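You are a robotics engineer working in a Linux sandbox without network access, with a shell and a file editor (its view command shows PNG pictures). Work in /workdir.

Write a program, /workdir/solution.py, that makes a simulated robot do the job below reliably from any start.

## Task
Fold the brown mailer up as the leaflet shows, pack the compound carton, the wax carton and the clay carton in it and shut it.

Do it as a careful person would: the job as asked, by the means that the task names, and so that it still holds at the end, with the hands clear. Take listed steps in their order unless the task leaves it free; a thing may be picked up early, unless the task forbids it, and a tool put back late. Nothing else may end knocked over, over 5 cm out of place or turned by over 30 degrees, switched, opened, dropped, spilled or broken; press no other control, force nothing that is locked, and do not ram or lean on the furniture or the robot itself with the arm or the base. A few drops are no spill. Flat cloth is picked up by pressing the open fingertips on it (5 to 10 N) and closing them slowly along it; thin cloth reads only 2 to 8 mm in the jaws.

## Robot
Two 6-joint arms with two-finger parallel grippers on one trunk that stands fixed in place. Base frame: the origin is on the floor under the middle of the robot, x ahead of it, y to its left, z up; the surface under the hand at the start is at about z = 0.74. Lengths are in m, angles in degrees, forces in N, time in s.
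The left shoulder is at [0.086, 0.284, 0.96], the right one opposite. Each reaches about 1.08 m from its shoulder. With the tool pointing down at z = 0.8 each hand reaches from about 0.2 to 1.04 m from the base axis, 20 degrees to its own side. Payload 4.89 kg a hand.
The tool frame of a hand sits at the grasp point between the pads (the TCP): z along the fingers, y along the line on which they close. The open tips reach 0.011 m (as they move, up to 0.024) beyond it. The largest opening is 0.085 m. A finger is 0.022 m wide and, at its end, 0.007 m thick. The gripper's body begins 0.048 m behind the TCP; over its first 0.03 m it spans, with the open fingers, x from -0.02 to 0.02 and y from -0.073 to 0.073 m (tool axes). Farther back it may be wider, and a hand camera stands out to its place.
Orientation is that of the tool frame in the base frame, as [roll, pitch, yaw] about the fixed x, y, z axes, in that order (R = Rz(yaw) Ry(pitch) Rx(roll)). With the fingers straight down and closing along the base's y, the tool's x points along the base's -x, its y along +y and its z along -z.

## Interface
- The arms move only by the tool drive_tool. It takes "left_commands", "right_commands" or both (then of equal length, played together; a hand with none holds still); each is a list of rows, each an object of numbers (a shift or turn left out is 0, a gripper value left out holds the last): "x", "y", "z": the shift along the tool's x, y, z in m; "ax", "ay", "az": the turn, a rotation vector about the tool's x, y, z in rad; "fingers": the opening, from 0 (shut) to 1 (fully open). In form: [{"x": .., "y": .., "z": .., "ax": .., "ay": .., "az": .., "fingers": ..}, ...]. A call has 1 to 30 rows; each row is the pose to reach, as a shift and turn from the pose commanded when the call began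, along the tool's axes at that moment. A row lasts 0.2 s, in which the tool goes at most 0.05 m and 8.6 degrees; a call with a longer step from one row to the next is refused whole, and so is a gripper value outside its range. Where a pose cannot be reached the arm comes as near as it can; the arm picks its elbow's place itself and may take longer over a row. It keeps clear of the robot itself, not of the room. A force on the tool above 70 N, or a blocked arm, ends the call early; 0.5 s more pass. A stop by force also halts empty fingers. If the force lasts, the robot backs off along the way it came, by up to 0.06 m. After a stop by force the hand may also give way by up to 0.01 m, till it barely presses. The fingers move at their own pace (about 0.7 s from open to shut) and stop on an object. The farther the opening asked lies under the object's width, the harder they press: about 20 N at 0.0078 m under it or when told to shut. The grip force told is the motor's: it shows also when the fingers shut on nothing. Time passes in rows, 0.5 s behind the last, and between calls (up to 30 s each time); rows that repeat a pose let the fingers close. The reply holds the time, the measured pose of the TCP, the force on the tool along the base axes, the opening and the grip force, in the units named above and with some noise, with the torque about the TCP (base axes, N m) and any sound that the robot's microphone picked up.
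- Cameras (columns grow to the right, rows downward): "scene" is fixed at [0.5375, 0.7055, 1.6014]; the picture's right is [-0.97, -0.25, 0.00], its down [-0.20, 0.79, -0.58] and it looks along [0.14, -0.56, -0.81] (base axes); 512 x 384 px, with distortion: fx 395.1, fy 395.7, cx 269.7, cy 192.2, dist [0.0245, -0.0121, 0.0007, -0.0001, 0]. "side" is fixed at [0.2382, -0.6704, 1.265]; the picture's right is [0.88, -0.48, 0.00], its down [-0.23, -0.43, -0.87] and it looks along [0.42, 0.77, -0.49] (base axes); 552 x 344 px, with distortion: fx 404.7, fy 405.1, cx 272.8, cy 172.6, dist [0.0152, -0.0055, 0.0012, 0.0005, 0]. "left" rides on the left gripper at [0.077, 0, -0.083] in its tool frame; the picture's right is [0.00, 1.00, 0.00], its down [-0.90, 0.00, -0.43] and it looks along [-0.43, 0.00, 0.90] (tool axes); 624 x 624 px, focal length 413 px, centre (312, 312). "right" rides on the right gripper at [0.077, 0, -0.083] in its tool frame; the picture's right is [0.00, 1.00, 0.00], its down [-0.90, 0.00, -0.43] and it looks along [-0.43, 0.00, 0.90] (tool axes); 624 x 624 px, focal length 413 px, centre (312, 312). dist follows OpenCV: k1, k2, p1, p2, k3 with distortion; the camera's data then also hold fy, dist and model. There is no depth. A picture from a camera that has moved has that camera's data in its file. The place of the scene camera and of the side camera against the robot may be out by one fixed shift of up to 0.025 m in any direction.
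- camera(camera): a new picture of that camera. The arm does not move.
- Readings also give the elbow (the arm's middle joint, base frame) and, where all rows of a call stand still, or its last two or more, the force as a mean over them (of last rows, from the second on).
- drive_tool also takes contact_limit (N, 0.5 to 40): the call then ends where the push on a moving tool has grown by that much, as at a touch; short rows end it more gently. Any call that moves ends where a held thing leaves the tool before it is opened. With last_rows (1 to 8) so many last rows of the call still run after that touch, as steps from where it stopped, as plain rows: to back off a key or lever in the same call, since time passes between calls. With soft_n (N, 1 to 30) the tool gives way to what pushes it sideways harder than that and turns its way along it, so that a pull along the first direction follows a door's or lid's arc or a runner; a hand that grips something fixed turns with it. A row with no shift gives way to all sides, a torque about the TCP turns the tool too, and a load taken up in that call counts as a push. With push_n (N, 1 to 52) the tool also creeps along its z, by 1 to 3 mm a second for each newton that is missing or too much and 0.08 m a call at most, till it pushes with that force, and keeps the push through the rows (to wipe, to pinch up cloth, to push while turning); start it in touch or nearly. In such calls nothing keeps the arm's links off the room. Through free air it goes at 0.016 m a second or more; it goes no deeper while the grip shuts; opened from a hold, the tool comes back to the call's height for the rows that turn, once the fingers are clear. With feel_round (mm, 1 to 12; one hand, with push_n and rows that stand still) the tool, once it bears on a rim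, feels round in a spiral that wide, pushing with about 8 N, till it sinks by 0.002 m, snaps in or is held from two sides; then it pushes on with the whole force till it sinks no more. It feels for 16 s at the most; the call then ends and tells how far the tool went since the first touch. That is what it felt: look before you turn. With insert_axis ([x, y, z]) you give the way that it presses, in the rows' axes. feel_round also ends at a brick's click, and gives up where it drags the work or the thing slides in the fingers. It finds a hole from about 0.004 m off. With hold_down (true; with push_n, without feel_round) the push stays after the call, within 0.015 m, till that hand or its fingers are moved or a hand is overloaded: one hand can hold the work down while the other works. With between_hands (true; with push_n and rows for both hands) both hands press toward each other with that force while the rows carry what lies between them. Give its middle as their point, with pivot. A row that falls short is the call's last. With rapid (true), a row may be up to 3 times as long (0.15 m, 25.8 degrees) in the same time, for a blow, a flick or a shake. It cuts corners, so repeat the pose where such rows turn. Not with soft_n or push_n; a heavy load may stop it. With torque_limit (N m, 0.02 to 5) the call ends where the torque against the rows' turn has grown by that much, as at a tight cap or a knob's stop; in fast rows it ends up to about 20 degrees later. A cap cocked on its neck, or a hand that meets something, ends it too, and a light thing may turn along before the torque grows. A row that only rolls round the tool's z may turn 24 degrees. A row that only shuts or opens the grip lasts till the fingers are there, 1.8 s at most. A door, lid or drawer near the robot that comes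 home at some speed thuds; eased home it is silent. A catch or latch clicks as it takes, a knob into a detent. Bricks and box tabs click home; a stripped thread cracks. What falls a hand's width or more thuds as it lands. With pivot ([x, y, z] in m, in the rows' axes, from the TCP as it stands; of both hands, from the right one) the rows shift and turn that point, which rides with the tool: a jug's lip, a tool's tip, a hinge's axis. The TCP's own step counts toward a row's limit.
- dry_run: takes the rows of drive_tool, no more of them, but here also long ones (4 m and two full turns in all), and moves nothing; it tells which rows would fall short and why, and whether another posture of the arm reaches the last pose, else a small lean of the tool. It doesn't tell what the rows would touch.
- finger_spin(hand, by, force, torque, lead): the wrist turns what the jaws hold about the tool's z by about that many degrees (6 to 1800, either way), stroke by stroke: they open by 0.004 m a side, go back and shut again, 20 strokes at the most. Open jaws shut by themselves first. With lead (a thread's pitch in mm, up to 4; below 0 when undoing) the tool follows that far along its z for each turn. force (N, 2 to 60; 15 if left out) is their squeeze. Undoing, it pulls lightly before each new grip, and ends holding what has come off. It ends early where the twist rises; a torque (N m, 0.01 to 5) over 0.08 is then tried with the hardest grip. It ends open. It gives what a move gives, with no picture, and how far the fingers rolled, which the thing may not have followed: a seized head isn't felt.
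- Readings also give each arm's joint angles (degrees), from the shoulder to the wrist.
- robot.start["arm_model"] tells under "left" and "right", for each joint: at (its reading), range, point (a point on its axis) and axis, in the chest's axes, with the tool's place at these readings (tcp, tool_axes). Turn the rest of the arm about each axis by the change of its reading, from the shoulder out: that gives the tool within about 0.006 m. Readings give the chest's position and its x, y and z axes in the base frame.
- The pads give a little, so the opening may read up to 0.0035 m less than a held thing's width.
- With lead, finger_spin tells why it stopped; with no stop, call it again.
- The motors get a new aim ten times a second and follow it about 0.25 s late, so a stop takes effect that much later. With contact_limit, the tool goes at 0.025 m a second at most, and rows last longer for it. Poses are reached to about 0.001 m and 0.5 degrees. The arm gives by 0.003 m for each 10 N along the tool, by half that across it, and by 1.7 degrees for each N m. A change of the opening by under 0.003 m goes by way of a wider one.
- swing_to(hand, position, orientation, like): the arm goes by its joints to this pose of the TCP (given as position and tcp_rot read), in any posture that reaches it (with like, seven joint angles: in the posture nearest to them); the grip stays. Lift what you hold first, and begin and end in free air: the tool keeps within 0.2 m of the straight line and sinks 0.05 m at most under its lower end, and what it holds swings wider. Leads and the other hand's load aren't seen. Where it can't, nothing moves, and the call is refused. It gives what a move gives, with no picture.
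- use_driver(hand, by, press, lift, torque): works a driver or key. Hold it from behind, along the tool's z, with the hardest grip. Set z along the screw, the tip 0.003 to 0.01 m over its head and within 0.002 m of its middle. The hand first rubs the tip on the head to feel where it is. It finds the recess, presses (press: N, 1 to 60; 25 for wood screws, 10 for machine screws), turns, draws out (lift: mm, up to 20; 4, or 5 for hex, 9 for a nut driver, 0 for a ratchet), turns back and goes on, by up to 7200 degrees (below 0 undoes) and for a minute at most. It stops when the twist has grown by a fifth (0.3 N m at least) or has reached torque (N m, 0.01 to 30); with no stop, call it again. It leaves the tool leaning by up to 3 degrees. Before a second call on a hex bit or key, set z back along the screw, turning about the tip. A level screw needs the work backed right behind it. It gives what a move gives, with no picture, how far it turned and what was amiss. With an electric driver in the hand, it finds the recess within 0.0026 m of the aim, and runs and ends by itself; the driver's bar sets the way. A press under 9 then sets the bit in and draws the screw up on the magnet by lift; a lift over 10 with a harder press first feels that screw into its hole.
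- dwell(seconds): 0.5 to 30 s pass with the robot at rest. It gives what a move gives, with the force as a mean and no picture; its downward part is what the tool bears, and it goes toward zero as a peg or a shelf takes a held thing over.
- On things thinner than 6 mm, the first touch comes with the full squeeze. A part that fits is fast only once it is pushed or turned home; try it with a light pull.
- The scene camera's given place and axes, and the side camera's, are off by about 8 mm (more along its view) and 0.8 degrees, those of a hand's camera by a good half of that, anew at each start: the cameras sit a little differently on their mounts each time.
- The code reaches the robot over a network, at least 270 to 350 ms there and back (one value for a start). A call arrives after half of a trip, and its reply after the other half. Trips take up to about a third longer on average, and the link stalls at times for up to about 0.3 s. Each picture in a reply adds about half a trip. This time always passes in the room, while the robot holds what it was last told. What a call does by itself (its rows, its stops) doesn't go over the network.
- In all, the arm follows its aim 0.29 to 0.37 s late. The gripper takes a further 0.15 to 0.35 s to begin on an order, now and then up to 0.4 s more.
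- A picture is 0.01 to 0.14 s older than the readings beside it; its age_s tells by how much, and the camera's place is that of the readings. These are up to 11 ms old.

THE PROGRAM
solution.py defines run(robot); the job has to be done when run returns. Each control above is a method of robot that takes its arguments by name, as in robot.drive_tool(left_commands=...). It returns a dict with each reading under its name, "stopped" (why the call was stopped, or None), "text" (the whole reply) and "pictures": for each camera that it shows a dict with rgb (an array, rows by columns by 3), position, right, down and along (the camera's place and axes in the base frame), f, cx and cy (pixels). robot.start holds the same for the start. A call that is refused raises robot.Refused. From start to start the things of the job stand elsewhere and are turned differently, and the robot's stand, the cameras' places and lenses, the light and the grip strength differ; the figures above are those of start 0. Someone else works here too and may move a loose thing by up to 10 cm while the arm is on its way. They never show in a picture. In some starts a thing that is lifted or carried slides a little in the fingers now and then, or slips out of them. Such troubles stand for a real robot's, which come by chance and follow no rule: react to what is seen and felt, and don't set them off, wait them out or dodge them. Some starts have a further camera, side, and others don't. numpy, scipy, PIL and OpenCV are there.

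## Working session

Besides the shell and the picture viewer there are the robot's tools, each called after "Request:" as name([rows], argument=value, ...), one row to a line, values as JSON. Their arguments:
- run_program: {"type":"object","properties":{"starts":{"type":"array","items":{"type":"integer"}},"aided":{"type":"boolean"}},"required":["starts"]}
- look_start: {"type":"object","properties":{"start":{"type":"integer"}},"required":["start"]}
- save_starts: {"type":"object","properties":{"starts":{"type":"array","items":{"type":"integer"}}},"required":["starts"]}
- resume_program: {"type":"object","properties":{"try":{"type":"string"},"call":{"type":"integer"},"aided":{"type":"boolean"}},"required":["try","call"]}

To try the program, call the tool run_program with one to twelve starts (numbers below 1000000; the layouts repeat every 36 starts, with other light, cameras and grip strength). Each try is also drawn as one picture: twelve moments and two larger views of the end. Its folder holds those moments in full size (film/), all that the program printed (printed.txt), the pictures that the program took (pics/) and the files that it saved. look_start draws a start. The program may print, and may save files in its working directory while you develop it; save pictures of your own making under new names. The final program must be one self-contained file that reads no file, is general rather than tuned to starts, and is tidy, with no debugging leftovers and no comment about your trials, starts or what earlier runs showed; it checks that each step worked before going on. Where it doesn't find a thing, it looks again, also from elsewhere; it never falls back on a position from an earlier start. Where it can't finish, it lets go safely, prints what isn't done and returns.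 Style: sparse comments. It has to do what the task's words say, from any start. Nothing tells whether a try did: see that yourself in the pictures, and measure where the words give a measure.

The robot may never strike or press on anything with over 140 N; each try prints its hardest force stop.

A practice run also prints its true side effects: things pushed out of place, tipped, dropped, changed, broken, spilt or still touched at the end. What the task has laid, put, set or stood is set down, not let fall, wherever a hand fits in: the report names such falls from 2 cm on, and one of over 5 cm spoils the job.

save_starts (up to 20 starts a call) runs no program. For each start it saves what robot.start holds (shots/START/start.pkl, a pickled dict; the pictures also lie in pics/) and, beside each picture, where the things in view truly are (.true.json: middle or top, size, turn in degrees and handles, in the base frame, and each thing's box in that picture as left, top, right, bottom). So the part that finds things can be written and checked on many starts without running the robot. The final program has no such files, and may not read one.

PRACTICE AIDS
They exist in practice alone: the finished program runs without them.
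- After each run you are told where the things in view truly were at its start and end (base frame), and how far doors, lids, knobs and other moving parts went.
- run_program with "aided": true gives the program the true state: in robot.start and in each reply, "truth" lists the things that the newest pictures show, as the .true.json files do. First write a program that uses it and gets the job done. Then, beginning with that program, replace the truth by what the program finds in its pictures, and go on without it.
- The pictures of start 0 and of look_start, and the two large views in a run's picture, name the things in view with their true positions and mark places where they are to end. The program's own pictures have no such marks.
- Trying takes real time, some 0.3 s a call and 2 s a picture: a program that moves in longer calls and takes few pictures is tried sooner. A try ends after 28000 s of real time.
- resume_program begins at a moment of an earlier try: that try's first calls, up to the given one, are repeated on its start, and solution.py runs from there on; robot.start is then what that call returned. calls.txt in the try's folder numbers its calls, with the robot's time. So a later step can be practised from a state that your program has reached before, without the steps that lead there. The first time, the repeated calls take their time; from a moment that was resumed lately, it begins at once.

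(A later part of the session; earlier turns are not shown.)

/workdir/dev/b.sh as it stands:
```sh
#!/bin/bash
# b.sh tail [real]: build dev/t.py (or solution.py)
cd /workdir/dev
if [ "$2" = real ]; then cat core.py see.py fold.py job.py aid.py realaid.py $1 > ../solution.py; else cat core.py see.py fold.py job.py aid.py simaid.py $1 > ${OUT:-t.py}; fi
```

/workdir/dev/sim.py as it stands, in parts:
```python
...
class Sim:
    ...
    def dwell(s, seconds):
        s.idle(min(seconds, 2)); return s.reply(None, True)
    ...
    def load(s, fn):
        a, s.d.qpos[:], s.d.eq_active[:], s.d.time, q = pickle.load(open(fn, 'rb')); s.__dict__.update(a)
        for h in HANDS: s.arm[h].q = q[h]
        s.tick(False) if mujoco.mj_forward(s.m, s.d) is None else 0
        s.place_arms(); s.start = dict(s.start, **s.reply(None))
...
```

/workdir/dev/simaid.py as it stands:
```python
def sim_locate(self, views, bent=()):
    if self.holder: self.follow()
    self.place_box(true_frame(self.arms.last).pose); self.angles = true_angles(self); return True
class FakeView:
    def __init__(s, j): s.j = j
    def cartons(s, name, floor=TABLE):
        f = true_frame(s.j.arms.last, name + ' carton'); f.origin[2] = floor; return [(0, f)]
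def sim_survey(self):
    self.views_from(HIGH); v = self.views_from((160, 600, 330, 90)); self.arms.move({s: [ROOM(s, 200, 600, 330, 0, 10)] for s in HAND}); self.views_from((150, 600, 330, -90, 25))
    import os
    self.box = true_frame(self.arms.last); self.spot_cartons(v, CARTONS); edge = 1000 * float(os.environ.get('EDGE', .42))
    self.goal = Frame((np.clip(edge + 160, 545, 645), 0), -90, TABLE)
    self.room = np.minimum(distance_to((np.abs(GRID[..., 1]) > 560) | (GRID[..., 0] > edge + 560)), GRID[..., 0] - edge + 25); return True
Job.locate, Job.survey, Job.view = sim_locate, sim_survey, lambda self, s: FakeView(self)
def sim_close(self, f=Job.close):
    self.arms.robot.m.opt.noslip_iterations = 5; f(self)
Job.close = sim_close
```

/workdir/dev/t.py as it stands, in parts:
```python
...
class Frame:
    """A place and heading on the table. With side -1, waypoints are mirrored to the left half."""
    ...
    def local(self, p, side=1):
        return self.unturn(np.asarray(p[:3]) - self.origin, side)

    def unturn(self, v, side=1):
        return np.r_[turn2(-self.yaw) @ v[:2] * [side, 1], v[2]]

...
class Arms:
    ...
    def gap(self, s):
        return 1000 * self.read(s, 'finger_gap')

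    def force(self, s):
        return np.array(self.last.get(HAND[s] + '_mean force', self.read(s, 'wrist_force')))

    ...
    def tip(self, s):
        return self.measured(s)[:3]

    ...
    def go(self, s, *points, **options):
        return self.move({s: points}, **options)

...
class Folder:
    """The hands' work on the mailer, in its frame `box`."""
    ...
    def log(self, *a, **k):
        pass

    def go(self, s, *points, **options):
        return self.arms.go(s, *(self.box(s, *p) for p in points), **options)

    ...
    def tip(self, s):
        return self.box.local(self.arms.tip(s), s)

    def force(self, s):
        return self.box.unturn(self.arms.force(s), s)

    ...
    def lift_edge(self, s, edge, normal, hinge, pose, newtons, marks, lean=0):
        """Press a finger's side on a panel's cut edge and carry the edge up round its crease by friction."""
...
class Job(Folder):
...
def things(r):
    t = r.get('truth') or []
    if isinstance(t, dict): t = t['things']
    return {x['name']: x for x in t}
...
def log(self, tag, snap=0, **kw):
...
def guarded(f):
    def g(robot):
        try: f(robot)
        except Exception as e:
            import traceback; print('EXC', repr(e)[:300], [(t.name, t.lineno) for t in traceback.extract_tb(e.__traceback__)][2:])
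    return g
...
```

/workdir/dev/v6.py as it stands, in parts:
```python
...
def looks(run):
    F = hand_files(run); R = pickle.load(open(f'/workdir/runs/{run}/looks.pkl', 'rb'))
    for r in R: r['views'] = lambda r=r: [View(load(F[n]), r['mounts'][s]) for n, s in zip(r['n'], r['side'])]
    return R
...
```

```bash
cd /workdir; cut -c1-200 runs/028_start61/log.txt | tail -42
```

```text
   67 LOOK [7, 8] [0.98] 0.1s prior [ -3.6  19.5 -11.9] err [-0.1 -0.7  0.1]  
   78 pressed  l(-35 146 4.1) f(-3.6 3.7 11.2) r(36 -94 4.1) f(-3.1 2.5 11.0) |  | off [1. 1.] -0
   84 slid     l(-35 144 3.8) f(-3.6 -5.4 12.6) r(39 -94 3.8) f(3.3 0.4 10.1) |  | off [ 13. -12.] 10
   88 LOOK [9, 10] [0.99] 0.1s prior [ -9.2  13.  -10.1] err [ 0.6 -0.5  0.1]  
   99 pressed  l(-68 132 3.8) f(-1.2 6.3 12.0) r(68 -80 3.9) f(-2.8 -4.3 10.4) |  | off [0. 1.] -0
  105 slid     l(-69 130 3.9) f(-0.4 -0.3 12.1) r(72 -78 3.6) f(5.7 2.5 11.6) |  | off [29.  7.] 13
  109 LOOK [11, 12] [0.95] 0.1s prior [-28.9  -0.3 -12.6] err [ 0.1 -0.4 -0.2]  
  120 pressed  l(-93 111 3.7) f(-5.0 3.2 11.4) r(94 -58 4.1) f(1.6 -1.0 10.8) |  | off [-0.  0.] 0
  128 slid     l(-93 110 4.2) f(-2.0 -0.2 11.6) r(94 -58 3.8) f(4.2 3.2 10.5) |  | off [35. 20.] 14
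  132 LOOK [13, 14] [0.94] 0.1s prior [-39.3 -10.6 -14.4] err [ 0.5 -0.5  0.3]  
  143 pressed  l(-109 85 4.2) f(-4.0 -4.4 12.4) r(110 -36 4.4) f(0.9 -3.4 12.5) |  | off [-1.  1.] -0
  150 slid     l(-110 86 3.9) f(-2.6 -0.8 11.8) r(111 -33 4.3) f(4.9 3.2 10.7) |  | off [29. 21.] 13
  154 LOOK [15, 16] [0.96] 0.1s prior [-32.9 -12.6 -13.2] err [0.8 0.3 0.3]  
  165 pressed  l(-123 56 3.8) f(-4.7 0.3 12.6) r(122 -7 3.9) f(0.2 -6.2 12.5) |  | off [-0.  1.] -0
  171 slid     l(-122 55 3.9) f(-1.2 -2.7 13.7) r(123 -2 4.2) f(4.4 5.5 13.6) |  | off [19. 10.] 10
  176 LOOK [17, 18] [0.98] 0.1s prior [-20.1  -5.9  -9.5] err [ 0.8  0.4 -0.2]  
  187 pressed  l(-123 31 3.7) f(2.3 -5.1 12.2) r(125 18 3.8) f(-0.0 -2.2 10.9) |  | off [-1. -0.] 0
  191 slid     l(-125 33 3.6) f(-0.1 -0.8 12.3) r(126 21 3.6) f(2.3 4.5 9.2) |  | off [8. 9.] 5
  195 LOOK [19, 20] [0.98] 0.1s prior [-9.  -8.1 -4.2] err [0.4 0.4 0.6]  
  199 LOOK [21] [0.98] 0.0s prior [0.4 0.4 0.6] err [0.7 0.6 0.6]  
  209 hold     l(10 45 4.2) f(7.5 -0.4 44.4) |  | off [-0. -1.] -1
  212 LOOK [22] [0.83] 0.0s prior [ 0.2  0.7 -0.4] err [ 1.5  0.6 -0.5]  
  223 edge     r(40 -155 0.8) f(0.4 -9.9 2.4) |  | off [-1. -1.] 0
  226 lift20   r(40 -151 25.5) f(0.0 -10.3 -0.6) | F19 | off [-1. -1.] 0
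  229 lift40   r(40 -138 49.6) f(1.7 -9.9 3.4) | F40 | off [-2. -1.] 0
  231 lift60   r(40 -116 67.6) f(0.4 -6.3 4.9) | F61 | off [-2. -1.] 0
  234 lift80   r(40 -90 76.1) f(1.4 -3.8 7.2) | F82 | off [-2. -1.] 0
  236 lifted   r(39 -143 73.5) f(-0.2 -0.3 0.1) | F41 | off [-2. -1.] 0
  242 f135     r(41 -32 51.3) f(-0.6 -2.4 1.2) | F133 | off [-2.  0.] 0
  244 f145     r(41 -25 44.1) f(0.3 -6.8 3.6) | F141 lfe-11 rfe-11 | off [-2.  0.] 0
  246 f155     r(41 -20 37.3) f(0.2 -8.9 7.9) | F148 lfe-28 rfe-28 | off [-2.  0.] 0
  249 done     r(53 -120 70.2) f(0.1 -0.6 -0.4) | F83 lfe-10 rfe-10 | off [-2.  0.] 0
  253 LOOK [23] [0.85] 0.1s prior [ 1.8 -0.1 -0.5] err [ 0.2 -0.1 -0.4] {'F': (83, 83)} 
  262 LOOK [24] [0.93] 0.1s prior [ 0.3  0.9 -0.4] err [ 0.1  0.8 -0.4]  
  273 hold     l(-10 -8 4.1) f(-1.2 5.2 49.2) g84.2 |  | off [ 2. -1.] 0
  276 LOOK [25] [0.83] 0.1s prior [-1.1  1.4 -0.4] err [ 0.1  1.2 -0.4]  
  295 edge     r(101 293 1.1) f(6.0 0.1 1.3) | rW1 | off [-0. -1.] 0
  298 lift22   r(85 276 83.5) f(-0.1 -0.1 0.1) | F82 rW0 | off [-1. -3.] 0
  309 edge     r(97 293 1.0) f(2.0 -0.2 3.8) | F81 | off [-5. -8.] 0
  313 lift22   r(78 277 83.8) f(0.2 -0.1 0.2) |  | off [ -6. -10.] 0
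  324 edge     r(88 292 1.6) f(0.6 0.0 0.1) | F82 | off [-13. -18.] 0
  328 lift22   r(66 276 85.0) f(0.0 -0.1 0.3) | F84 | off [-15. -21.] 0
```

View /workdir/runs/028_start61/film.png

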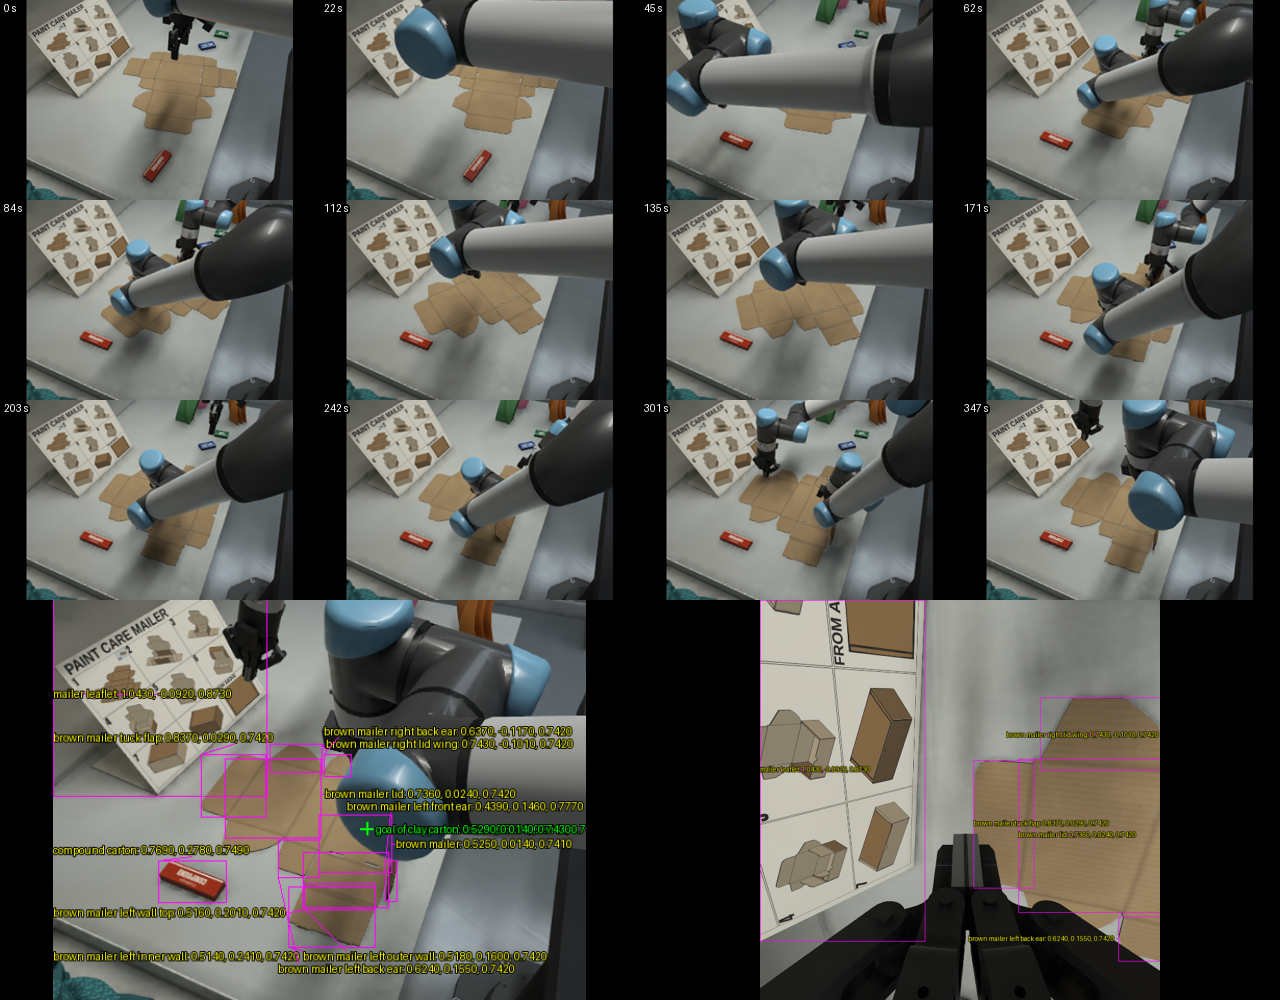

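```bash
cd /workdir; for d in runs/028_* runs/026_*; do echo $d $(grep -E "edge +r\([0-9]+ 29|lift(22|44|62) " $d/log.txt | sed -E 's/ +/ /g; s/^ [0-9]+ //; s/\| off/o/' | cut -c1-80 | tr '\n' ';'); done | cut -c1-420; grep -n "" runs/028_start61/calls.txt | sed -n 112,140p | cut -c1-250
```

```text
runs/028_start36 edge r(103 292 1.0) f(4.9 -0.9 5.8) | o [1. 0.] 0;lift22 r(102 276 81.1) f(6.9 0.6 -1.3) | B15 Lid10 o [1. 0.] 0;lift44 r(101 230 152.9) f(8.2 1.3 -0.8) | B36 Lid12 o [ 1. -1.] 0;lift62 r(102 175 195.3) f(8.5 1.1 0.1) | B54 Lid11 o [ 1. -1.] 0;
runs/028_start37 edge r(103 293 1.2) f(6.3 -0.3 1.8) | F82 o [0. 0.] 0;lift22 r(101 276 83.1) f(6.8 0.8 -1.3) | B14 Lid11 o [0. 0.] 0;lift44 r(101 230 154.9) f(7.8 0.8 -0.6) | B36 o [-1. 0.] 1;lift62 r(101 175 196.6) f(9.0 1.3 0.0) | B54 o [-1. 0.] 1;
runs/028_start47 edge r(101 292 1.3) f(5.8 -0.4 1.3) | rW1 o [ 0. -1.] 1;lift22 r(101 276 82.7) f(7.3 -0.4 -1.3) | B15 Lid10 o [ 0. -1.] 1;lift44 r(101 229 154.5) f(7.3 0.7 -0.7) | B37 Lid11 o [ 0. -1.] 1;lift62 r(101 174 196.4) f(8.1 0.9 -1.2) | B55 o [ 0. -1.] 1;
runs/028_start53 edge r(103 292 1.3) f(5.0 -0.5 3.1) | o [-0. -0.] 0;lift22 r(102 276 82.0) f(6.2 0.4 -1.5) | B15 Lid10 o [-0. -0.] 0;lift44 r(101 230 153.5) f(7.5 1.6 -0.3) | B36 Lid12 o [-0. -0.] 0;lift62 r(101 174 196.0) f(8.2 0.7 -0.7) | B54 Lid11 o [-0. -0.] 0;
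runs/028_start54 edge r(102 293 1.3) f(6.3 -0.7 1.4) | o [1. 0.] 1;lift22 r(101 276 82.9) f(6.7 0.7 -1.1) | B15 Lid10 o [1. 0.] 1;lift44 r(101 230 154.2) f(7.4 0.6 -1.2) | B36 Lid11 o [1. 0.] 1;lift62 r(102 174 196.3) f(7.6 0.7 -1.1) | B54 o [1. 0.] 1;
runs/028_start55 edge r(103 292 1.3) f(5.4 -1.7 2.6) | o [ 1. -1.] 0;lift22 r(102 276 82.1) f(6.9 1.0 -1.2) | B15 Lid10 o [ 1. -1.] 0;lift44 r(101 229 153.5) f(8.2 1.2 -0.7) | B36 Lid12 o [ 1. -1.] 0;lift62 r(102 174 196.1) f(8.2 1.6 0.4) | B54 Lid11 o [ 1. -1.] 0;
runs/028_start59 edge r(101 292 1.3) f(5.3 -0.0 0.5) | o [ 0. -0.] 0;lift22 r(100 276 82.8) f(7.0 0.3 -1.2) | B15 Lid10 o [-1. -0.] 1;lift44 r(100 230 154.5) f(7.7 0.4 -1.7) | F82 B37 Lid11 o [-1. -0.] 1;lift62 r(101 174 196.7) f(8.4 0.2 -1.6) | B55 o [-1. -0.] 1;
runs/028_start61 edge r(101 293 1.1) f(6.0 0.1 1.3) | rW1 o [-0. -1.] 0;lift22 r(85 276 83.5) f(-0.1 -0.1 0.1) | F82 rW0 o [-1. -3.] 0;edge r(97 293 1.0) f(2.0 -0.2 3.8) | F81 o [-5. -8.] 0;lift22 r(78 277 83.8) f(0.2 -0.1 0.2) | o [ -6. -10.] 0;edge r(88 292 1.6) f(0.6 0.0 0.1) | F82 o [-13. -18.] 0;lift22 r(66 276 85.0) f(0.0 -0.1 0.3) | F84 o [-15. -21.] 0;
runs/028_start62 edge r(103 292 1.2) f(6.3 -0.2 0.7) | o [ 1. -1.] 0;lift22 r(102 276 83.1) f(6.8 0.5 -1.2) | B15 Lid10 o [ 1. -1.] 0;lift44 r(102 230 154.7) f(7.6 1.4 -0.7) | B36 Lid12 o [-0. -1.] 0;lift62 r(102 174 196.9) f(8.8 1.3 0.5) | B54 o [-0. -1.] 0;
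runs/028_start63 edge r(102 293 1.1) f(5.9 -1.3 0.9) | o [ 1. -2.] 0;lift22 r(101 277 83.2) f(6.6 -0.4 -1.6) | B15 Lid10 o [ 1. -2.] 0;lift44 r(101 230 154.8) f(8.7 0.9 -0.9) | B36 Lid11 o [ 1. -2.] 1;lift62 r(101 174 197.3) f(7.9 1.0 -0.5) | B54 o [ 1. -2.] 1;
runs/028_start69 edge r(102 292 1.4) f(5.4 -0.6 1.9) | o [ 0. -1.] 0;lift22 r(100 276 82.7) f(6.4 1.4 -0.6) | B15 Lid10 o [ 0. -1.] 1;lift44 r(100 230 153.9) f(7.2 1.1 -0.6) | B36 Lid11 o [ 0. -1.] 1;lift62 r(101 174 196.3) f(7.9 1.1 -0.1) | B55 o [ 0. -1.] 1;
runs/028_start71 edge r(101 292 1.0) f(5.6 -1.2 0.7) | o [-1. -0.] -0;lift22 r(100 276 83.8) f(6.6 -1.3 -1.9) | B15 Lid10 o [-1. -0.] 1;lift44 r(99 230 154.8) f(7.2 0.7 -1.0) | B36 Lid11 o [-1. -0.] 1;lift62 r(100 174 197.0) f(7.3 0.8 -1.1) | B54 o [-1. -0.] 1;
runs/026_start10 edge r(102 292 1.2) f(6.0 -1.1 1.8) | o [1. 1.] 0;lift22 r(101 276 82.9) f(7.5 0.7 -1.5) | B15 Lid10 o [-0. 1.] 0;lift44 r(101 230 154.4) f(7.9 0.1 -0.7) | B37 Lid11 o [-0. 1.] 0;lift62 r(101 174 196.2) f(7.1 0.3 -1.1) | B55 o [-0. 1.] 0;
runs/026_start14 edge r(100 292 1.5) f(5.2 0.4 0.5) | o [-0. -0.] 1;lift22 r(99 276 82.8) f(6.4 0.1 -1.6) | B15 Lid10 o [-1. -0.] 1;lift44 r(99 230 154.8) f(7.9 1.7 -0.4) | B36 Lid11 o [-1. -0.] 1;lift62 r(100 174 197.1) f(7.2 0.5 -1.3) | B55 o [-1. -0.] 1;
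runs/026_start18 edge r(105 293 1.2) f(3.9 -0.2 3.2) | o [0. 1.] -0;lift22 r(103 276 82.3) f(6.6 0.8 -1.1) | B15 Lid10 o [ 0. -0.] -0;lift44 r(103 230 154.1) f(7.3 1.3 -1.0) | B36 Lid11 o [ 0. -0.] 1;lift62 r(102 174 196.4) f(7.6 1.5 0.3) | B54 o [-1. 0.] 1;
runs/026_start29 edge r(100 292 1.4) f(5.4 -0.8 0.0) | o [-2. -1.] 0;lift22 r(99 276 83.1) f(6.8 0.3 -1.4) | B15 Lid10 o [-2. -1.] 0;lift44 r(99 230 155.1) f(8.1 1.0 -0.8) | B36 Lid11 o [-2. -1.] 0;lift62 r(99 174 197.3) f(8.4 1.4 0.2) | B54 o [-2. -1.] 0;
runs/026_start33 edge r(103 292 1.0) f(5.9 -1.6 1.6) | o [ 2. -0.] 0;lift22 r(102 276 82.4) f(6.7 0.2 -1.3) | B15 Lid10 o [ 1. -1.] 0;lift44 r(102 230 154.6) f(7.2 0.7 -0.6) | B36 Lid11 o [ 1. -1.] 0;lift62 r(102 175 197.0) f(7.4 1.0 0.1) | B54 o [ 1. -1.] 1;
runs/026_start5 edge r(102 292 1.2) f(5.8 -0.5 0.5) | o [0. 1.] 1;lift22 r(100 276 83.2) f(6.7 -0.3 -1.4) | B15 Lid10 o [-1. 1.] 1;lift44 r(100 230 154.8) f(8.2 0.0 -1.6) | B37 Lid11 o [-1. 1.] 1;lift62 r(100 174 196.4) f(8.3 0.5 -1.4) | B55 o [-1. 1.] 1;
112:112 235.7 s drive_tool
113:113 241.7 s drive_tool
114:114 243.9 s drive_tool
115:115 246.3 s drive_tool
116:116 248.9 s drive_tool
117:117 250.4 s drive_tool
118:118 252.7 s drive_tool
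119:119 253.0 s camera
120:120 255.3 s drive_tool
121:121 256.9 s drive_tool
122:122 259.2 s drive_tool
123:123 261.7 s drive_tool
124:124 262.1 s camera
125:125 265.1 s drive_tool
126:126 267.2 s drive_tool
127:127 269.3 s drive_tool
128:128 273.3 s drive_tool
129:129 276.4 s drive_tool
130:130 276.8 s camera
131:131 283.3 s drive_tool
132:132 285.8 s drive_tool
133:133 287.9 s drive_tool
134:134 291.7 s drive_tool
135:135 295.0 s drive_tool
136:136 297.7 s drive_tool
137:137 299.5 s drive_tool
138:138 301.4 s drive_tool
139:139 303.4 s drive_tool
140:140 306.1 s drive_tool
```

```bash
cd /workdir; grep -hE "BAD|stop |EXC" runs/028_*/log.txt | cut -c1-200; echo; for d in runs/028_*; do echo $d edges $(grep -c " edge " $d/log.txt) pushed $(grep -c " pushed " $d/log.txt) more $(grep -c " more " $d/log.txt) grasps $(grep -c " grasp " $d/log.txt) parks $(grep -c " park " $d/log.txt) inside $(grep -c " inside " $d/log.txt) slid $(grep -c "slid     l" $d/log.txt) minshare $(grep LOOK $d/log.txt | sed -E 's/.*LOOK \[[^]]*\] \[([^]]*)\].*/\1/' | sort | head -3 | tr '\n' ';'); done
```

```text
      stop stopped in row 12 (left hand): the held thing left the tool; the commanded pose is now the
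      stop stopped in row 8 (left hand): the held thing left the tool; the commanded pose is now the 
  586 LOOK [38] [0.9] 0.3s prior [ 0.3 -1.4  0.3] err [3.5 1.2 0.3] {'rO': (45, 94)} BAD
  520 LOOK [30] [0.91] 0.3s prior [ 0.7 -1.   0.3] err [3.9 0.7 0.4] {'rO': (44, 94)} BAD

runs/028_start36 edges 4 pushed 2 more 0 grasps 5 parks 2 inside 3 slid 7 minshare 0.74, 0.74, 0.74;0.79, 0.79, 0.79;0.8;
runs/028_start37 edges 4 pushed 2 more 0 grasps 5 parks 2 inside 3 slid 4 minshare 0.73, 0.73, 0.73;0.78, 0.78, 0.78;0.78, 0.78, 0.78;
runs/028_start47 edges 4 pushed 2 more 0 grasps 7 parks 3 inside 3 slid 6 minshare 0.75, 0.75, 0.75;0.8;0.8, 0.8, 0.8;
runs/028_start53 edges 4 pushed 2 more 0 grasps 4 parks 1 inside 3 slid 5 minshare 0.77, 0.77, 0.77;0.8;0.81;
runs/028_start54 edges 4 pushed 2 more 0 grasps 5 parks 2 inside 3 slid 1 minshare 0.67, 0.67, 0.67;0.7, 0.7, 0.7;0.75, 0.76, 0.76;
runs/028_start55 edges 5 pushed 2 more 0 grasps 6 parks 3 inside 3 slid 6 minshare 0.76, 0.77, 0.77;0.81;0.83;
runs/028_start59 edges 4 pushed 2 more 0 grasps 6 parks 1 inside 3 slid 7 minshare 0.8;0.8, 0.8, 0.8;0.81;
runs/028_start61 edges 4 pushed 0 more 0 grasps 1 parks 1 inside 0 slid 7 minshare 0.83;0.83;0.85;
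runs/028_start62 edges 4 pushed 2 more 0 grasps 6 parks 2 inside 3 slid 4 minshare 0.79, 0.79, 0.79;0.82;0.83;
runs/028_start63 edges 4 pushed 2 more 0 grasps 4 parks 1 inside 3 slid 4 minshare 0.78, 0.78, 0.78;0.79, 0.8, 0.8;0.8, 0.8, 0.8;
runs/028_start69 edges 4 pushed 2 more 0 grasps 5 parks 2 inside 3 slid 6 minshare 0.78, 0.77, 0.77;0.79, 0.79, 0.79;0.79, 0.79, 0.79;
runs/028_start71 edges 4 pushed 2 more 0 grasps 6 parks 2 inside 3 slid 2 minshare 0.76, 0.77, 0.77;0.81;0.82;
```

```bash
cd /workdir; python3 - <<'E'
import pickle, numpy as np
np.set_printoptions(precision=1,suppress=True)
for r in pickle.load(open('runs/028_start61/looks.pkl','rb'))[-6:]: print(r['time'], r['pose'], r['true'])
E
ls runs/028_start61/film runs/028_start61/pics | tail -22 | tr '\n' ' '; tail -5 runs/028_start61/printed.txt | cut -c1-300; sed -n 135,160p runs/028_start61/calls.txt | tr '\n' ';'; grep -B2 -A8 "lift25" runs/028_start55/log.txt | cut -c1-150 | head -40
```

```text
195.1 [538.6   4.7 -92.2] [547.  -4. -88.]
199.4 [547.5  -4.4 -87.4] [547.  -4. -88.]
211.9 [547.7  -4.2 -87.4] [547.  -4. -87.]
252.7 [548.   -4.8 -87.5] [548.  -3. -87.]
261.7 [547.9  -3.3 -87.4] [547.  -3. -87.]
276.4 [548.3  -1.8 -87.4] [547.  -3. -87.]
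094_right.json 094_right.png 095_left.json 095_left.png 106_right.json 106_right.png 107_left.json 107_left.png 118_right.json 118_right.png 119_left.json 119_left.png 122_right.json 122_right.png 129_right.json 129_right.png 149_right.json 149_right.png 155_right.json 155_right.png 162_right.json 162_right.png Not done: folding, packing, shutting (a panel would not come up).
135 295.0 s drive_tool;136 297.7 s drive_tool;137 299.5 s drive_tool;138 301.4 s drive_tool;139 303.4 s drive_tool;140 306.1 s drive_tool;141 309.3 s drive_tool;142 312.6 s drive_tool;143 315.1 s drive_tool;144 317.0 s drive_tool;145 319.0 s drive_tool;146 321.0 s drive_tool;147 324.5 s drive_tool;148 327.8 s drive_tool;149 330.6 s drive_tool;150 332.4 s drive_tool;151 334.7 s drive_tool;152 336.4 s drive_tool;153 338.4 s drive_tool;154 345.4 s drive_tool;155 346.6 s drive_tool;  485 LOOK [33] [0.87] 0.2s prior [-1.  -0.1 -0.2] err [ 0.9  0.1 -0.1] {'lfe': (78, 80), 'lbe': (80, 82)} 
  498 edge     l(-278 0 0.7) f(-2.3 -0.4 4.5) |  | off [-1. -0.] 0
  500 lift25   l(-255 0 29.2) f(0.3 -0.3 -0.2) |  | off [-1. -0.] 0
  510 edge     l(-275 -0 0.9) f(-5.6 -0.3 0.3) | Lid0 | off [-0. -0.] 0
  512 lift25   l(-267 -0 34.7) f(-7.0 -0.7 1.4) | lT13 lI13 | off [-0. -0.] 0
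  515 lift50   l(-246 -0 61.4) f(-4.6 -1.5 3.1) | lT15 lI38 | off [-0. -0.] 0
  518 lift75   l(-213 0 75.4) f(-2.2 -0.5 3.8) | lT13 lI68 | off [-0. -0.] 0
  519 lifted   l(-265 0 70.6) f(-0.3 0.2 0.3) | lT2 lI32 | off [-0. -0.] 0
  528 o90      l(-68 -10 97.0) f(-1.3 0.6 1.4) | lfe99 lbe97 lO92 lT12 lI60 | off [-0. -0.] 0
  532 back     | lfe80 lbe82 lT4 lI33 | off [-0. -0.] 0
  534 LOOK [34] [0.87] 0.2s prior [ 0.6  0.4 -0.1] err [-1.8  0.3 -0.2] {'lO': (46, 92), 'lI': (35, 33)} 
  543 LOOK [35] [0.94] 0.2s prior [-1.8  0.3 -0.2] err [-1.8  0.5 -0.3]  
  557 hold     l(-45 -5 5.7) f(4.9 -1.1 39.8) | lO43 lT3 | off [ 2. -1.] 0
  559 LOOK [36] [0.91] 0.2s prior [-1.8  0.9 -0.3] err [-1.4  1.  -0.3]  
  572 edge     r(275 0 1.8) f(6.8 0.1 1.2) |  | off [ 2. -0.] 0
  574 lift25   r(269 0 35.0) f(6.2 -0.8 1.6) | rO1 rT12 rI12 | off [ 2. -0.] 0
  577 lift50   r(246 0 61.8) f(4.0 -0.2 2.5) | rO0 rT16 rI36 | off [ 2. -0.] 0
  580 lift75   r(213 0 72.9) f(0.2 0.2 0.6) | rT2 rI27 | off [ 2. -0.] 0
  582 lifted   r(267 2 69.7) f(-0.4 -0.2 0.5) |  | off [ 2. -0.] 0
  591 o90      r(67 -11 98.8) f(1.3 0.0 1.5) | rfe107 rbe103 rO94 rT13 rI53 | off [ 2. -0.] 0
  595 back     r(249 -14 170.3) f(0.5 0.4 -0.9) | rfe81 rT4 rI28 | off [ 2. -0.] 0
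  597 LOOK [37] [0.97] 0.2s prior [-1.2  0.  -0.3] err [-1.3  0.4 -0.3] {'rO': (47, 94), 'rI': (33, 28)} 
  607 LOOK [38] [1.0] 0.2s prior [-1.3  0.4 -0.3] err [-0.3  0.3 -0.3]  
  616 ears     l(-113 -0 80.5) f(-0.0 -0.2 1.3) g85.2 |  | off [ 0. -0.] 0
```

```bash
cd /workdir/dev; cat > d61.py <<'E'
def run(robot):
    j = Job(robot); j.box = Frame((547.3, -1.9), -87.4, 740); g = j.arms
    j.holder = -1, g.tip(-1)[:2], j.box.origin[:2].copy(), 50
    f = robot.drive_tool
    def show(r):
        g.last = r; m = things(r).get('brown mailer')
        print(f"{r['time_s']:.1f} L{j.box.local(g.tip(-1))} f{j.box.unturn(g.force(-1))} g{g.gap(-1):.1f} R{j.box.local(g.tip(1))} f{j.box.unturn(g.force(1))}", m and (m['centre'][:2], m['yaw'], m['tilt']))
    class R:
        start = robot.start
        def drive_tool(s, **k): r = f(**k); show(r); return r
    g.robot = R()
    show(robot.start)
    j.go(1, (125, 200, 130, 70, 12), (115, 296, 30, 90, 0, -8))
    print(j.lift_edge(1, (92, 292), (1, 0), (92, 69), (90, 0, -8), 8, (22, 44, 62), .4))
    for _ in range(3): show(robot.dwell(seconds=4))
run = guarded(run)
Folder.log = lambda *a, **k: 0
E
./b.sh d61.py real; sed -n 128,131p ../runs/028_start61/calls.txt
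```

```text
128 273.3 s drive_tool
129 276.4 s drive_tool
130 276.8 s camera
131 283.3 s drive_tool
```

Request:
resume_program(try="028_start61", call=130, aided=true)

```text
start 61: the program ran to its end; ended at 317 s after 12 calls; force stops 0; side effects: parcel is still touched; picture: runs/029_start61/film.png
truly, at the start (base frame, m): brown mailer middle [0.629, -0.203, 0.741], turned 12.0 degrees; compound carton middle [0.525, 0.279, 0.749], turned 79.0 degrees; brown mailer inside top [0.629, -0.199, 0.743], turned 12.0 degrees; wax carton middle [0.528, -0.599, 0.748], turned -177.0 degrees; clay carton middle [0.571, -0.457, 0.748], turned -137.0 degrees; brown mailer lid middle [0.584, 0.003, 0.741], turned to 0.0 degrees (shut 90.0, open 0.0); brown mailer tuck flap middle [0.562, 0.102, 0.741], turned to -0.0 degrees (shut 90.0, open 0.0); brown mailer left lid wing middle [0.461, -0.023, 0.741], turned to 0.0 degrees (shut 90.0, open 0.0); brown mailer back wall middle [0.607, -0.099, 0.741], turned to -0.0 degrees (shut 90.0, open 0.0); brown mailer right lid wing middle [0.707, 0.031, 0.741], turned to 0.0 degrees (shut 90.0, open 0.0); brown mailer left back ear middle [0.474, -0.13, 0.741], turned to 0.0 degrees (shut 90.0, open 0.0); brown mailer right back ear middle [0.74, -0.071, 0.741], turned to 0.0 degrees (shut 90.0, open 0.0); brown mailer left front ear middle [0.519, -0.335, 0.741], turned to -0.0 degrees (shut 90.0, open 0.0); brown mailer left inner wall middle [0.408, -0.252, 0.741], turned to 0.0 degrees (shut 90.0, open 0.0); brown mailer left outer wall middle [0.487, -0.234, 0.741], turned to 0.0 degrees (shut 90.0, open 0.0); brown mailer left wall top middle [0.447, -0.243, 0.741], turned to 0.0 degrees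 (shut 90.0, open 0.0)
truly, at the end (base frame, m): brown mailer middle [0.546, -0.001, 0.741], turned -86.0 degrees; compound carton middle [0.769, 0.278, 0.749], turned 0.0 degrees; brown mailer inside top [0.55, -0.001, 0.743], turned -86.0 degrees; wax carton middle [0.528, -0.599, 0.748], turned -177.0 degrees; clay carton middle [0.571, -0.457, 0.748], turned -137.0 degrees; brown mailer front wall middle [0.473, -0.006, 0.778], turned to 82.5 degrees (shut 90.0, open 0.0); brown mailer back wall middle [0.652, 0.006, 0.751], turned to 14.1 degrees (shut 90.0, open 0.0); brown mailer right lid wing middle [0.762, -0.113, 0.774], turned to 0.6 degrees (shut 90.0, open 0.0); brown mailer left outer wall middle [0.537, 0.145, 0.742], turned to 0.0 degrees (shut 90.0, open 0.0); brown mailer left front ear middle [0.459, 0.129, 0.777], turned to -10.4 degrees (shut 90.0, open 0.0); brown mailer right outer wall middle [0.556, -0.147, 0.741], turned to 0.0 degrees (shut 90.0, open 0.0); brown mailer right front ear middle [0.476, -0.142, 0.777], turned to -10.4 degrees (shut 90.0, open 0.0); brown mailer left back ear middle [0.642, 0.142, 0.75], turned to 0.0 degrees (shut 90.0, open 0.0); brown mailer lid middle [0.754, 0.012, 0.773], turned to -2.5 degrees (shut 90.0, open 0.0); brown mailer tuck flap middle [0.853, 0.018, 0.794], turned to 0.2 degrees (shut 90.0, open 0.0); brown mailer left wall top middle [0.535, 0.185, 0.742], turned to 0.3 degrees (shut 90.0, open 0.0)
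truly, parts that move: brown mailer lid turns from 90 (shut) to 0 (open) degrees: 0 at the start, -2.5 to 10.9 on the way, -2.5 at the end; brown mailer tuck flap turns from 90 (shut) to 0 (open) degrees: -0 at the start, -0 to 0.2 on the way, 0.2 at the end; brown mailer left lid wing turns from 90 (shut) to 0 (open) degrees: 0 at the start, 0 to 0.5 on the way, 0.5 at the end; brown mailer back wall turns from 90 (shut) to 0 (open) degrees: -0 at the start, -0 to 54.6 on the way, 14.1 at the end; brown mailer right lid wing turns from 90 (shut) to 0 (open) degrees: 0 at the start, 0 to 0.6 on the way, 0.6 at the end; brown mailer left back ear turns from 90 (shut) to 0 (open) degrees: 0 at the start, 0 to 0.3 on the way, 0 at the end; brown mailer right back ear turns from 90 (shut) to 0 (open) degrees: 0 at the start, 0 to 0.1 on the way, 0.1 at the end; brown mailer left front ear turns from 90 (shut) to 0 (open) degrees: -0 at the start, -27.9 to 0.1 on the way, -10.4 at the end
276.8 L[-10.8  -7.3   5.7] f[-1.4  4.3 51.1] g83.4 R[169.8 -49.2 250.4] f[ 0.2 -0.2  0.3] ([0.547, -0.003], -87.0, 0)
283.3 L[-10.4  -6.9   3.6] f[ 0.8  4.6 48.5] g86.7 R[115.6 297.9  28.7] f[-0.3  0.   0.4] ([0.547, -0.003], -87.0, 0)
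285.6 L[-10.4  -7.1   3.9] f[ 0.1  4.7 49.5] g86.4 R[ 78.1 293.5   6. ] f[-0.3  0.3 -0.3] ([0.547, -0.003], -87.0, 0)
287.6 L[-10.4  -7.    3.4] f[ 1.2  4.5 48.1] g87.0 R[ 77.3 292.3   3.9] f[0.5 0.9 1.9] ([0.547, -0.003], -87.0, 0)
289.6 L[-10.8  -7.4   3.9] f[-0.9  3.9 49.9] g86.3 R[112.3 292.8   2.1] f[ 0.1 -0.  -0.4] ([0.547, -0.003], -87.0, 0)
292.0 L[-11.   -8.1   3.7] f[-1.4  3.1 49.2] g86.2 R[102.2 292.3   1.7] f[5.8 0.1 0.6] ([0.547, -0.003], -87.0, 0)
294.7 L[-10.9  -8.1   3.6] f[-1.6  2.3 49. ] g86.2 R[101.2 275.7  83. ] f[ 6.5  0.3 -1.4] ([0.547, -0.003], -87.0, 0)
297.3 L[-10.6  -8.    3.5] f[-1.   2.6 48.6] g86.2 R[101.  229.7 155.2] f[ 7.5  0.4 -0.7] ([0.547, -0.003], -87.0, 0)
299.9 L[-6.6 -7.4  1.7] f[ 8.6  4.4 46.7] g86.2 R[ 99.6 173.9 197.4] f[ 5.7  0.9 -0.6] ([0.547, -0.002], -86.0, 0)
301.7 L[-6.5 -7.5  1.6] f[11.   4.1 47.8] g86.2 R[123.7 246.7 136.6] f[-0.2 -0.7  0.8] ([0.547, -0.001], -86.0, 0)
62
306.6 L[-6.7 -7.5  1.6] f[10.9  4.7 48. ] g86.2 R[123.9 246.7 136.4] f[ 0.1 -0.   0. ] ([0.546, -0.001], -86.0, 0)
311.5 L[-6.7 -7.6  1.5] f[10.7  4.5 48.1] g86.2 R[123.9 246.7 136.4] f[-0.   0.1  0. ] ([0.546, -0.001], -86.0, 0)
316.4 L[-6.7 -7.6  1.5] f[10.6  4.4 48. ] g86.7 R[123.9 246.7 136.4] f[-0.1  0.1  0. ] ([0.546, -0.001], -86.0, 0)
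```

```bash
cd /workdir; grep -B4 -A5 "stop " runs/028_*/log.txt | cut -c1-190 | sed 's/runs.028_//; s/.log.txt//'; python3 - <<'E'
import re,glob,numpy as np
for d in sorted(glob.glob('runs/028_*')):
    seen={}
    for l in open(d+'/log.txt'):
        if 'SPOT' in l:
            for n,p in re.findall(r'(compound|wax|clay) (\[[^]]*\]|None)',l):
                if p=='None': print(d,l[:100].strip()); continue
                p=np.array(p[1:-1].split(),float)
                if n in seen and np.linalg.norm(p[:2]-seen[n][:2])>8: print(d,l[:6],n,'moved',seen[n],p)
                seen[n]=p
        m=re.search(r'park (\w+) \[([^]]*)\]',l)
        if m: seen[m[1]]=np.array(m[2].split(),float)
E
```

```text
start59-  695 SPOT [42] compound [ 798.   343.3 -179.8] err [0.  0.3 0.2]
start59-  695 carton compound | rT93 | off [-1. -1.] -0
start59-  702 grasp    l(-339 218 3.6) f(-0.3 -0.1 -0.1) g36.1 |  | off [-1. -1.] -0
start59-  704 LOOK [43] [1.0] 0.2s prior [0.6 0.7 0.2] err [0.6 0.9 0.3]  
start59:      stop stopped in row 12 (left hand): the held thing left the tool; the commanded pose is now the
start59-  726 SPOT [47] compound None
start59-  728 SPOT [48] compound None
start59-  731 SPOT [49] compound None
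start59-  737 SPOT [50, 51] compound [660.4 313.8   0.1] err [ 0.4 -0.2  0.1]
start59-  743 SPOT [52] compound [659.7 314.    0.1] err [-0.3 -0.   0.1]
start59-  743 carton compound l(-312 83 190.4) f(-0.3 1.1 -0.2) | lT94 | off [-1. -1.] -0
start59-  750 grasp    l(-313 79 4.4) f(-0.2 -0.2 0.5) g36.0 |  | off [-1. -1.] -0
start59-  753 LOOK [53] [1.0] 0.2s prior [0.6 0.9 0.3] err [0.6 0.7 0.3]  
start59:      stop stopped in row 8 (left hand): the held thing left the tool; the commanded pose is now the 
start59-  774 SPOT [57] compound [611.  301.8  -0.5] err [ 4.   1.8 -1.5]
start59-  774 carton compound l(-310 81 189.6) f(-0.2 1.3 0.1) |  | off [-1. -1.] -0
start59-  776 SPOT [58] compound [ 607.2  300.7 -179.6] err [ 0.2  0.7 -0.6]
start59-  776 carton compound |  | off [-1. -1.] -0
start59-  783 grasp    l(-300 27 4.4) f(-0.2 -0.1 0.2) g36.1 |  | off [-1. -1.] -0
runs/028_start47   792  clay moved [ 7.557e+02 -3.427e+02  2.000e-01] [ 811.9 -420.2  -16.2]
runs/028_start59 726 SPOT [47] compound None
runs/028_start59 728 SPOT [48] compound None
runs/028_start59 731 SPOT [49] compound None
runs/028_start59   737  compound moved [ 798.   343.3 -179.8] [6.604e+02 3.138e+02 1.000e-01]
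runs/028_start59   774  compound moved [6.597e+02 3.140e+02 1.000e-01] [ 6.110e+02  3.018e+02 -5.000e-01]
runs/028_start62   699  wax moved [ 5.200e+02 -4.217e+02  5.000e-01] [ 6.002e+02 -4.713e+02  6.000e-01]
runs/028_start71 618 SPOT [34] compound None
runs/028_start71 620 SPOT [35] compound None
runs/028_start71   623  compound moved [ 549.7  417.6 -180.1] [ 463.1  458.1 -179.9]
```

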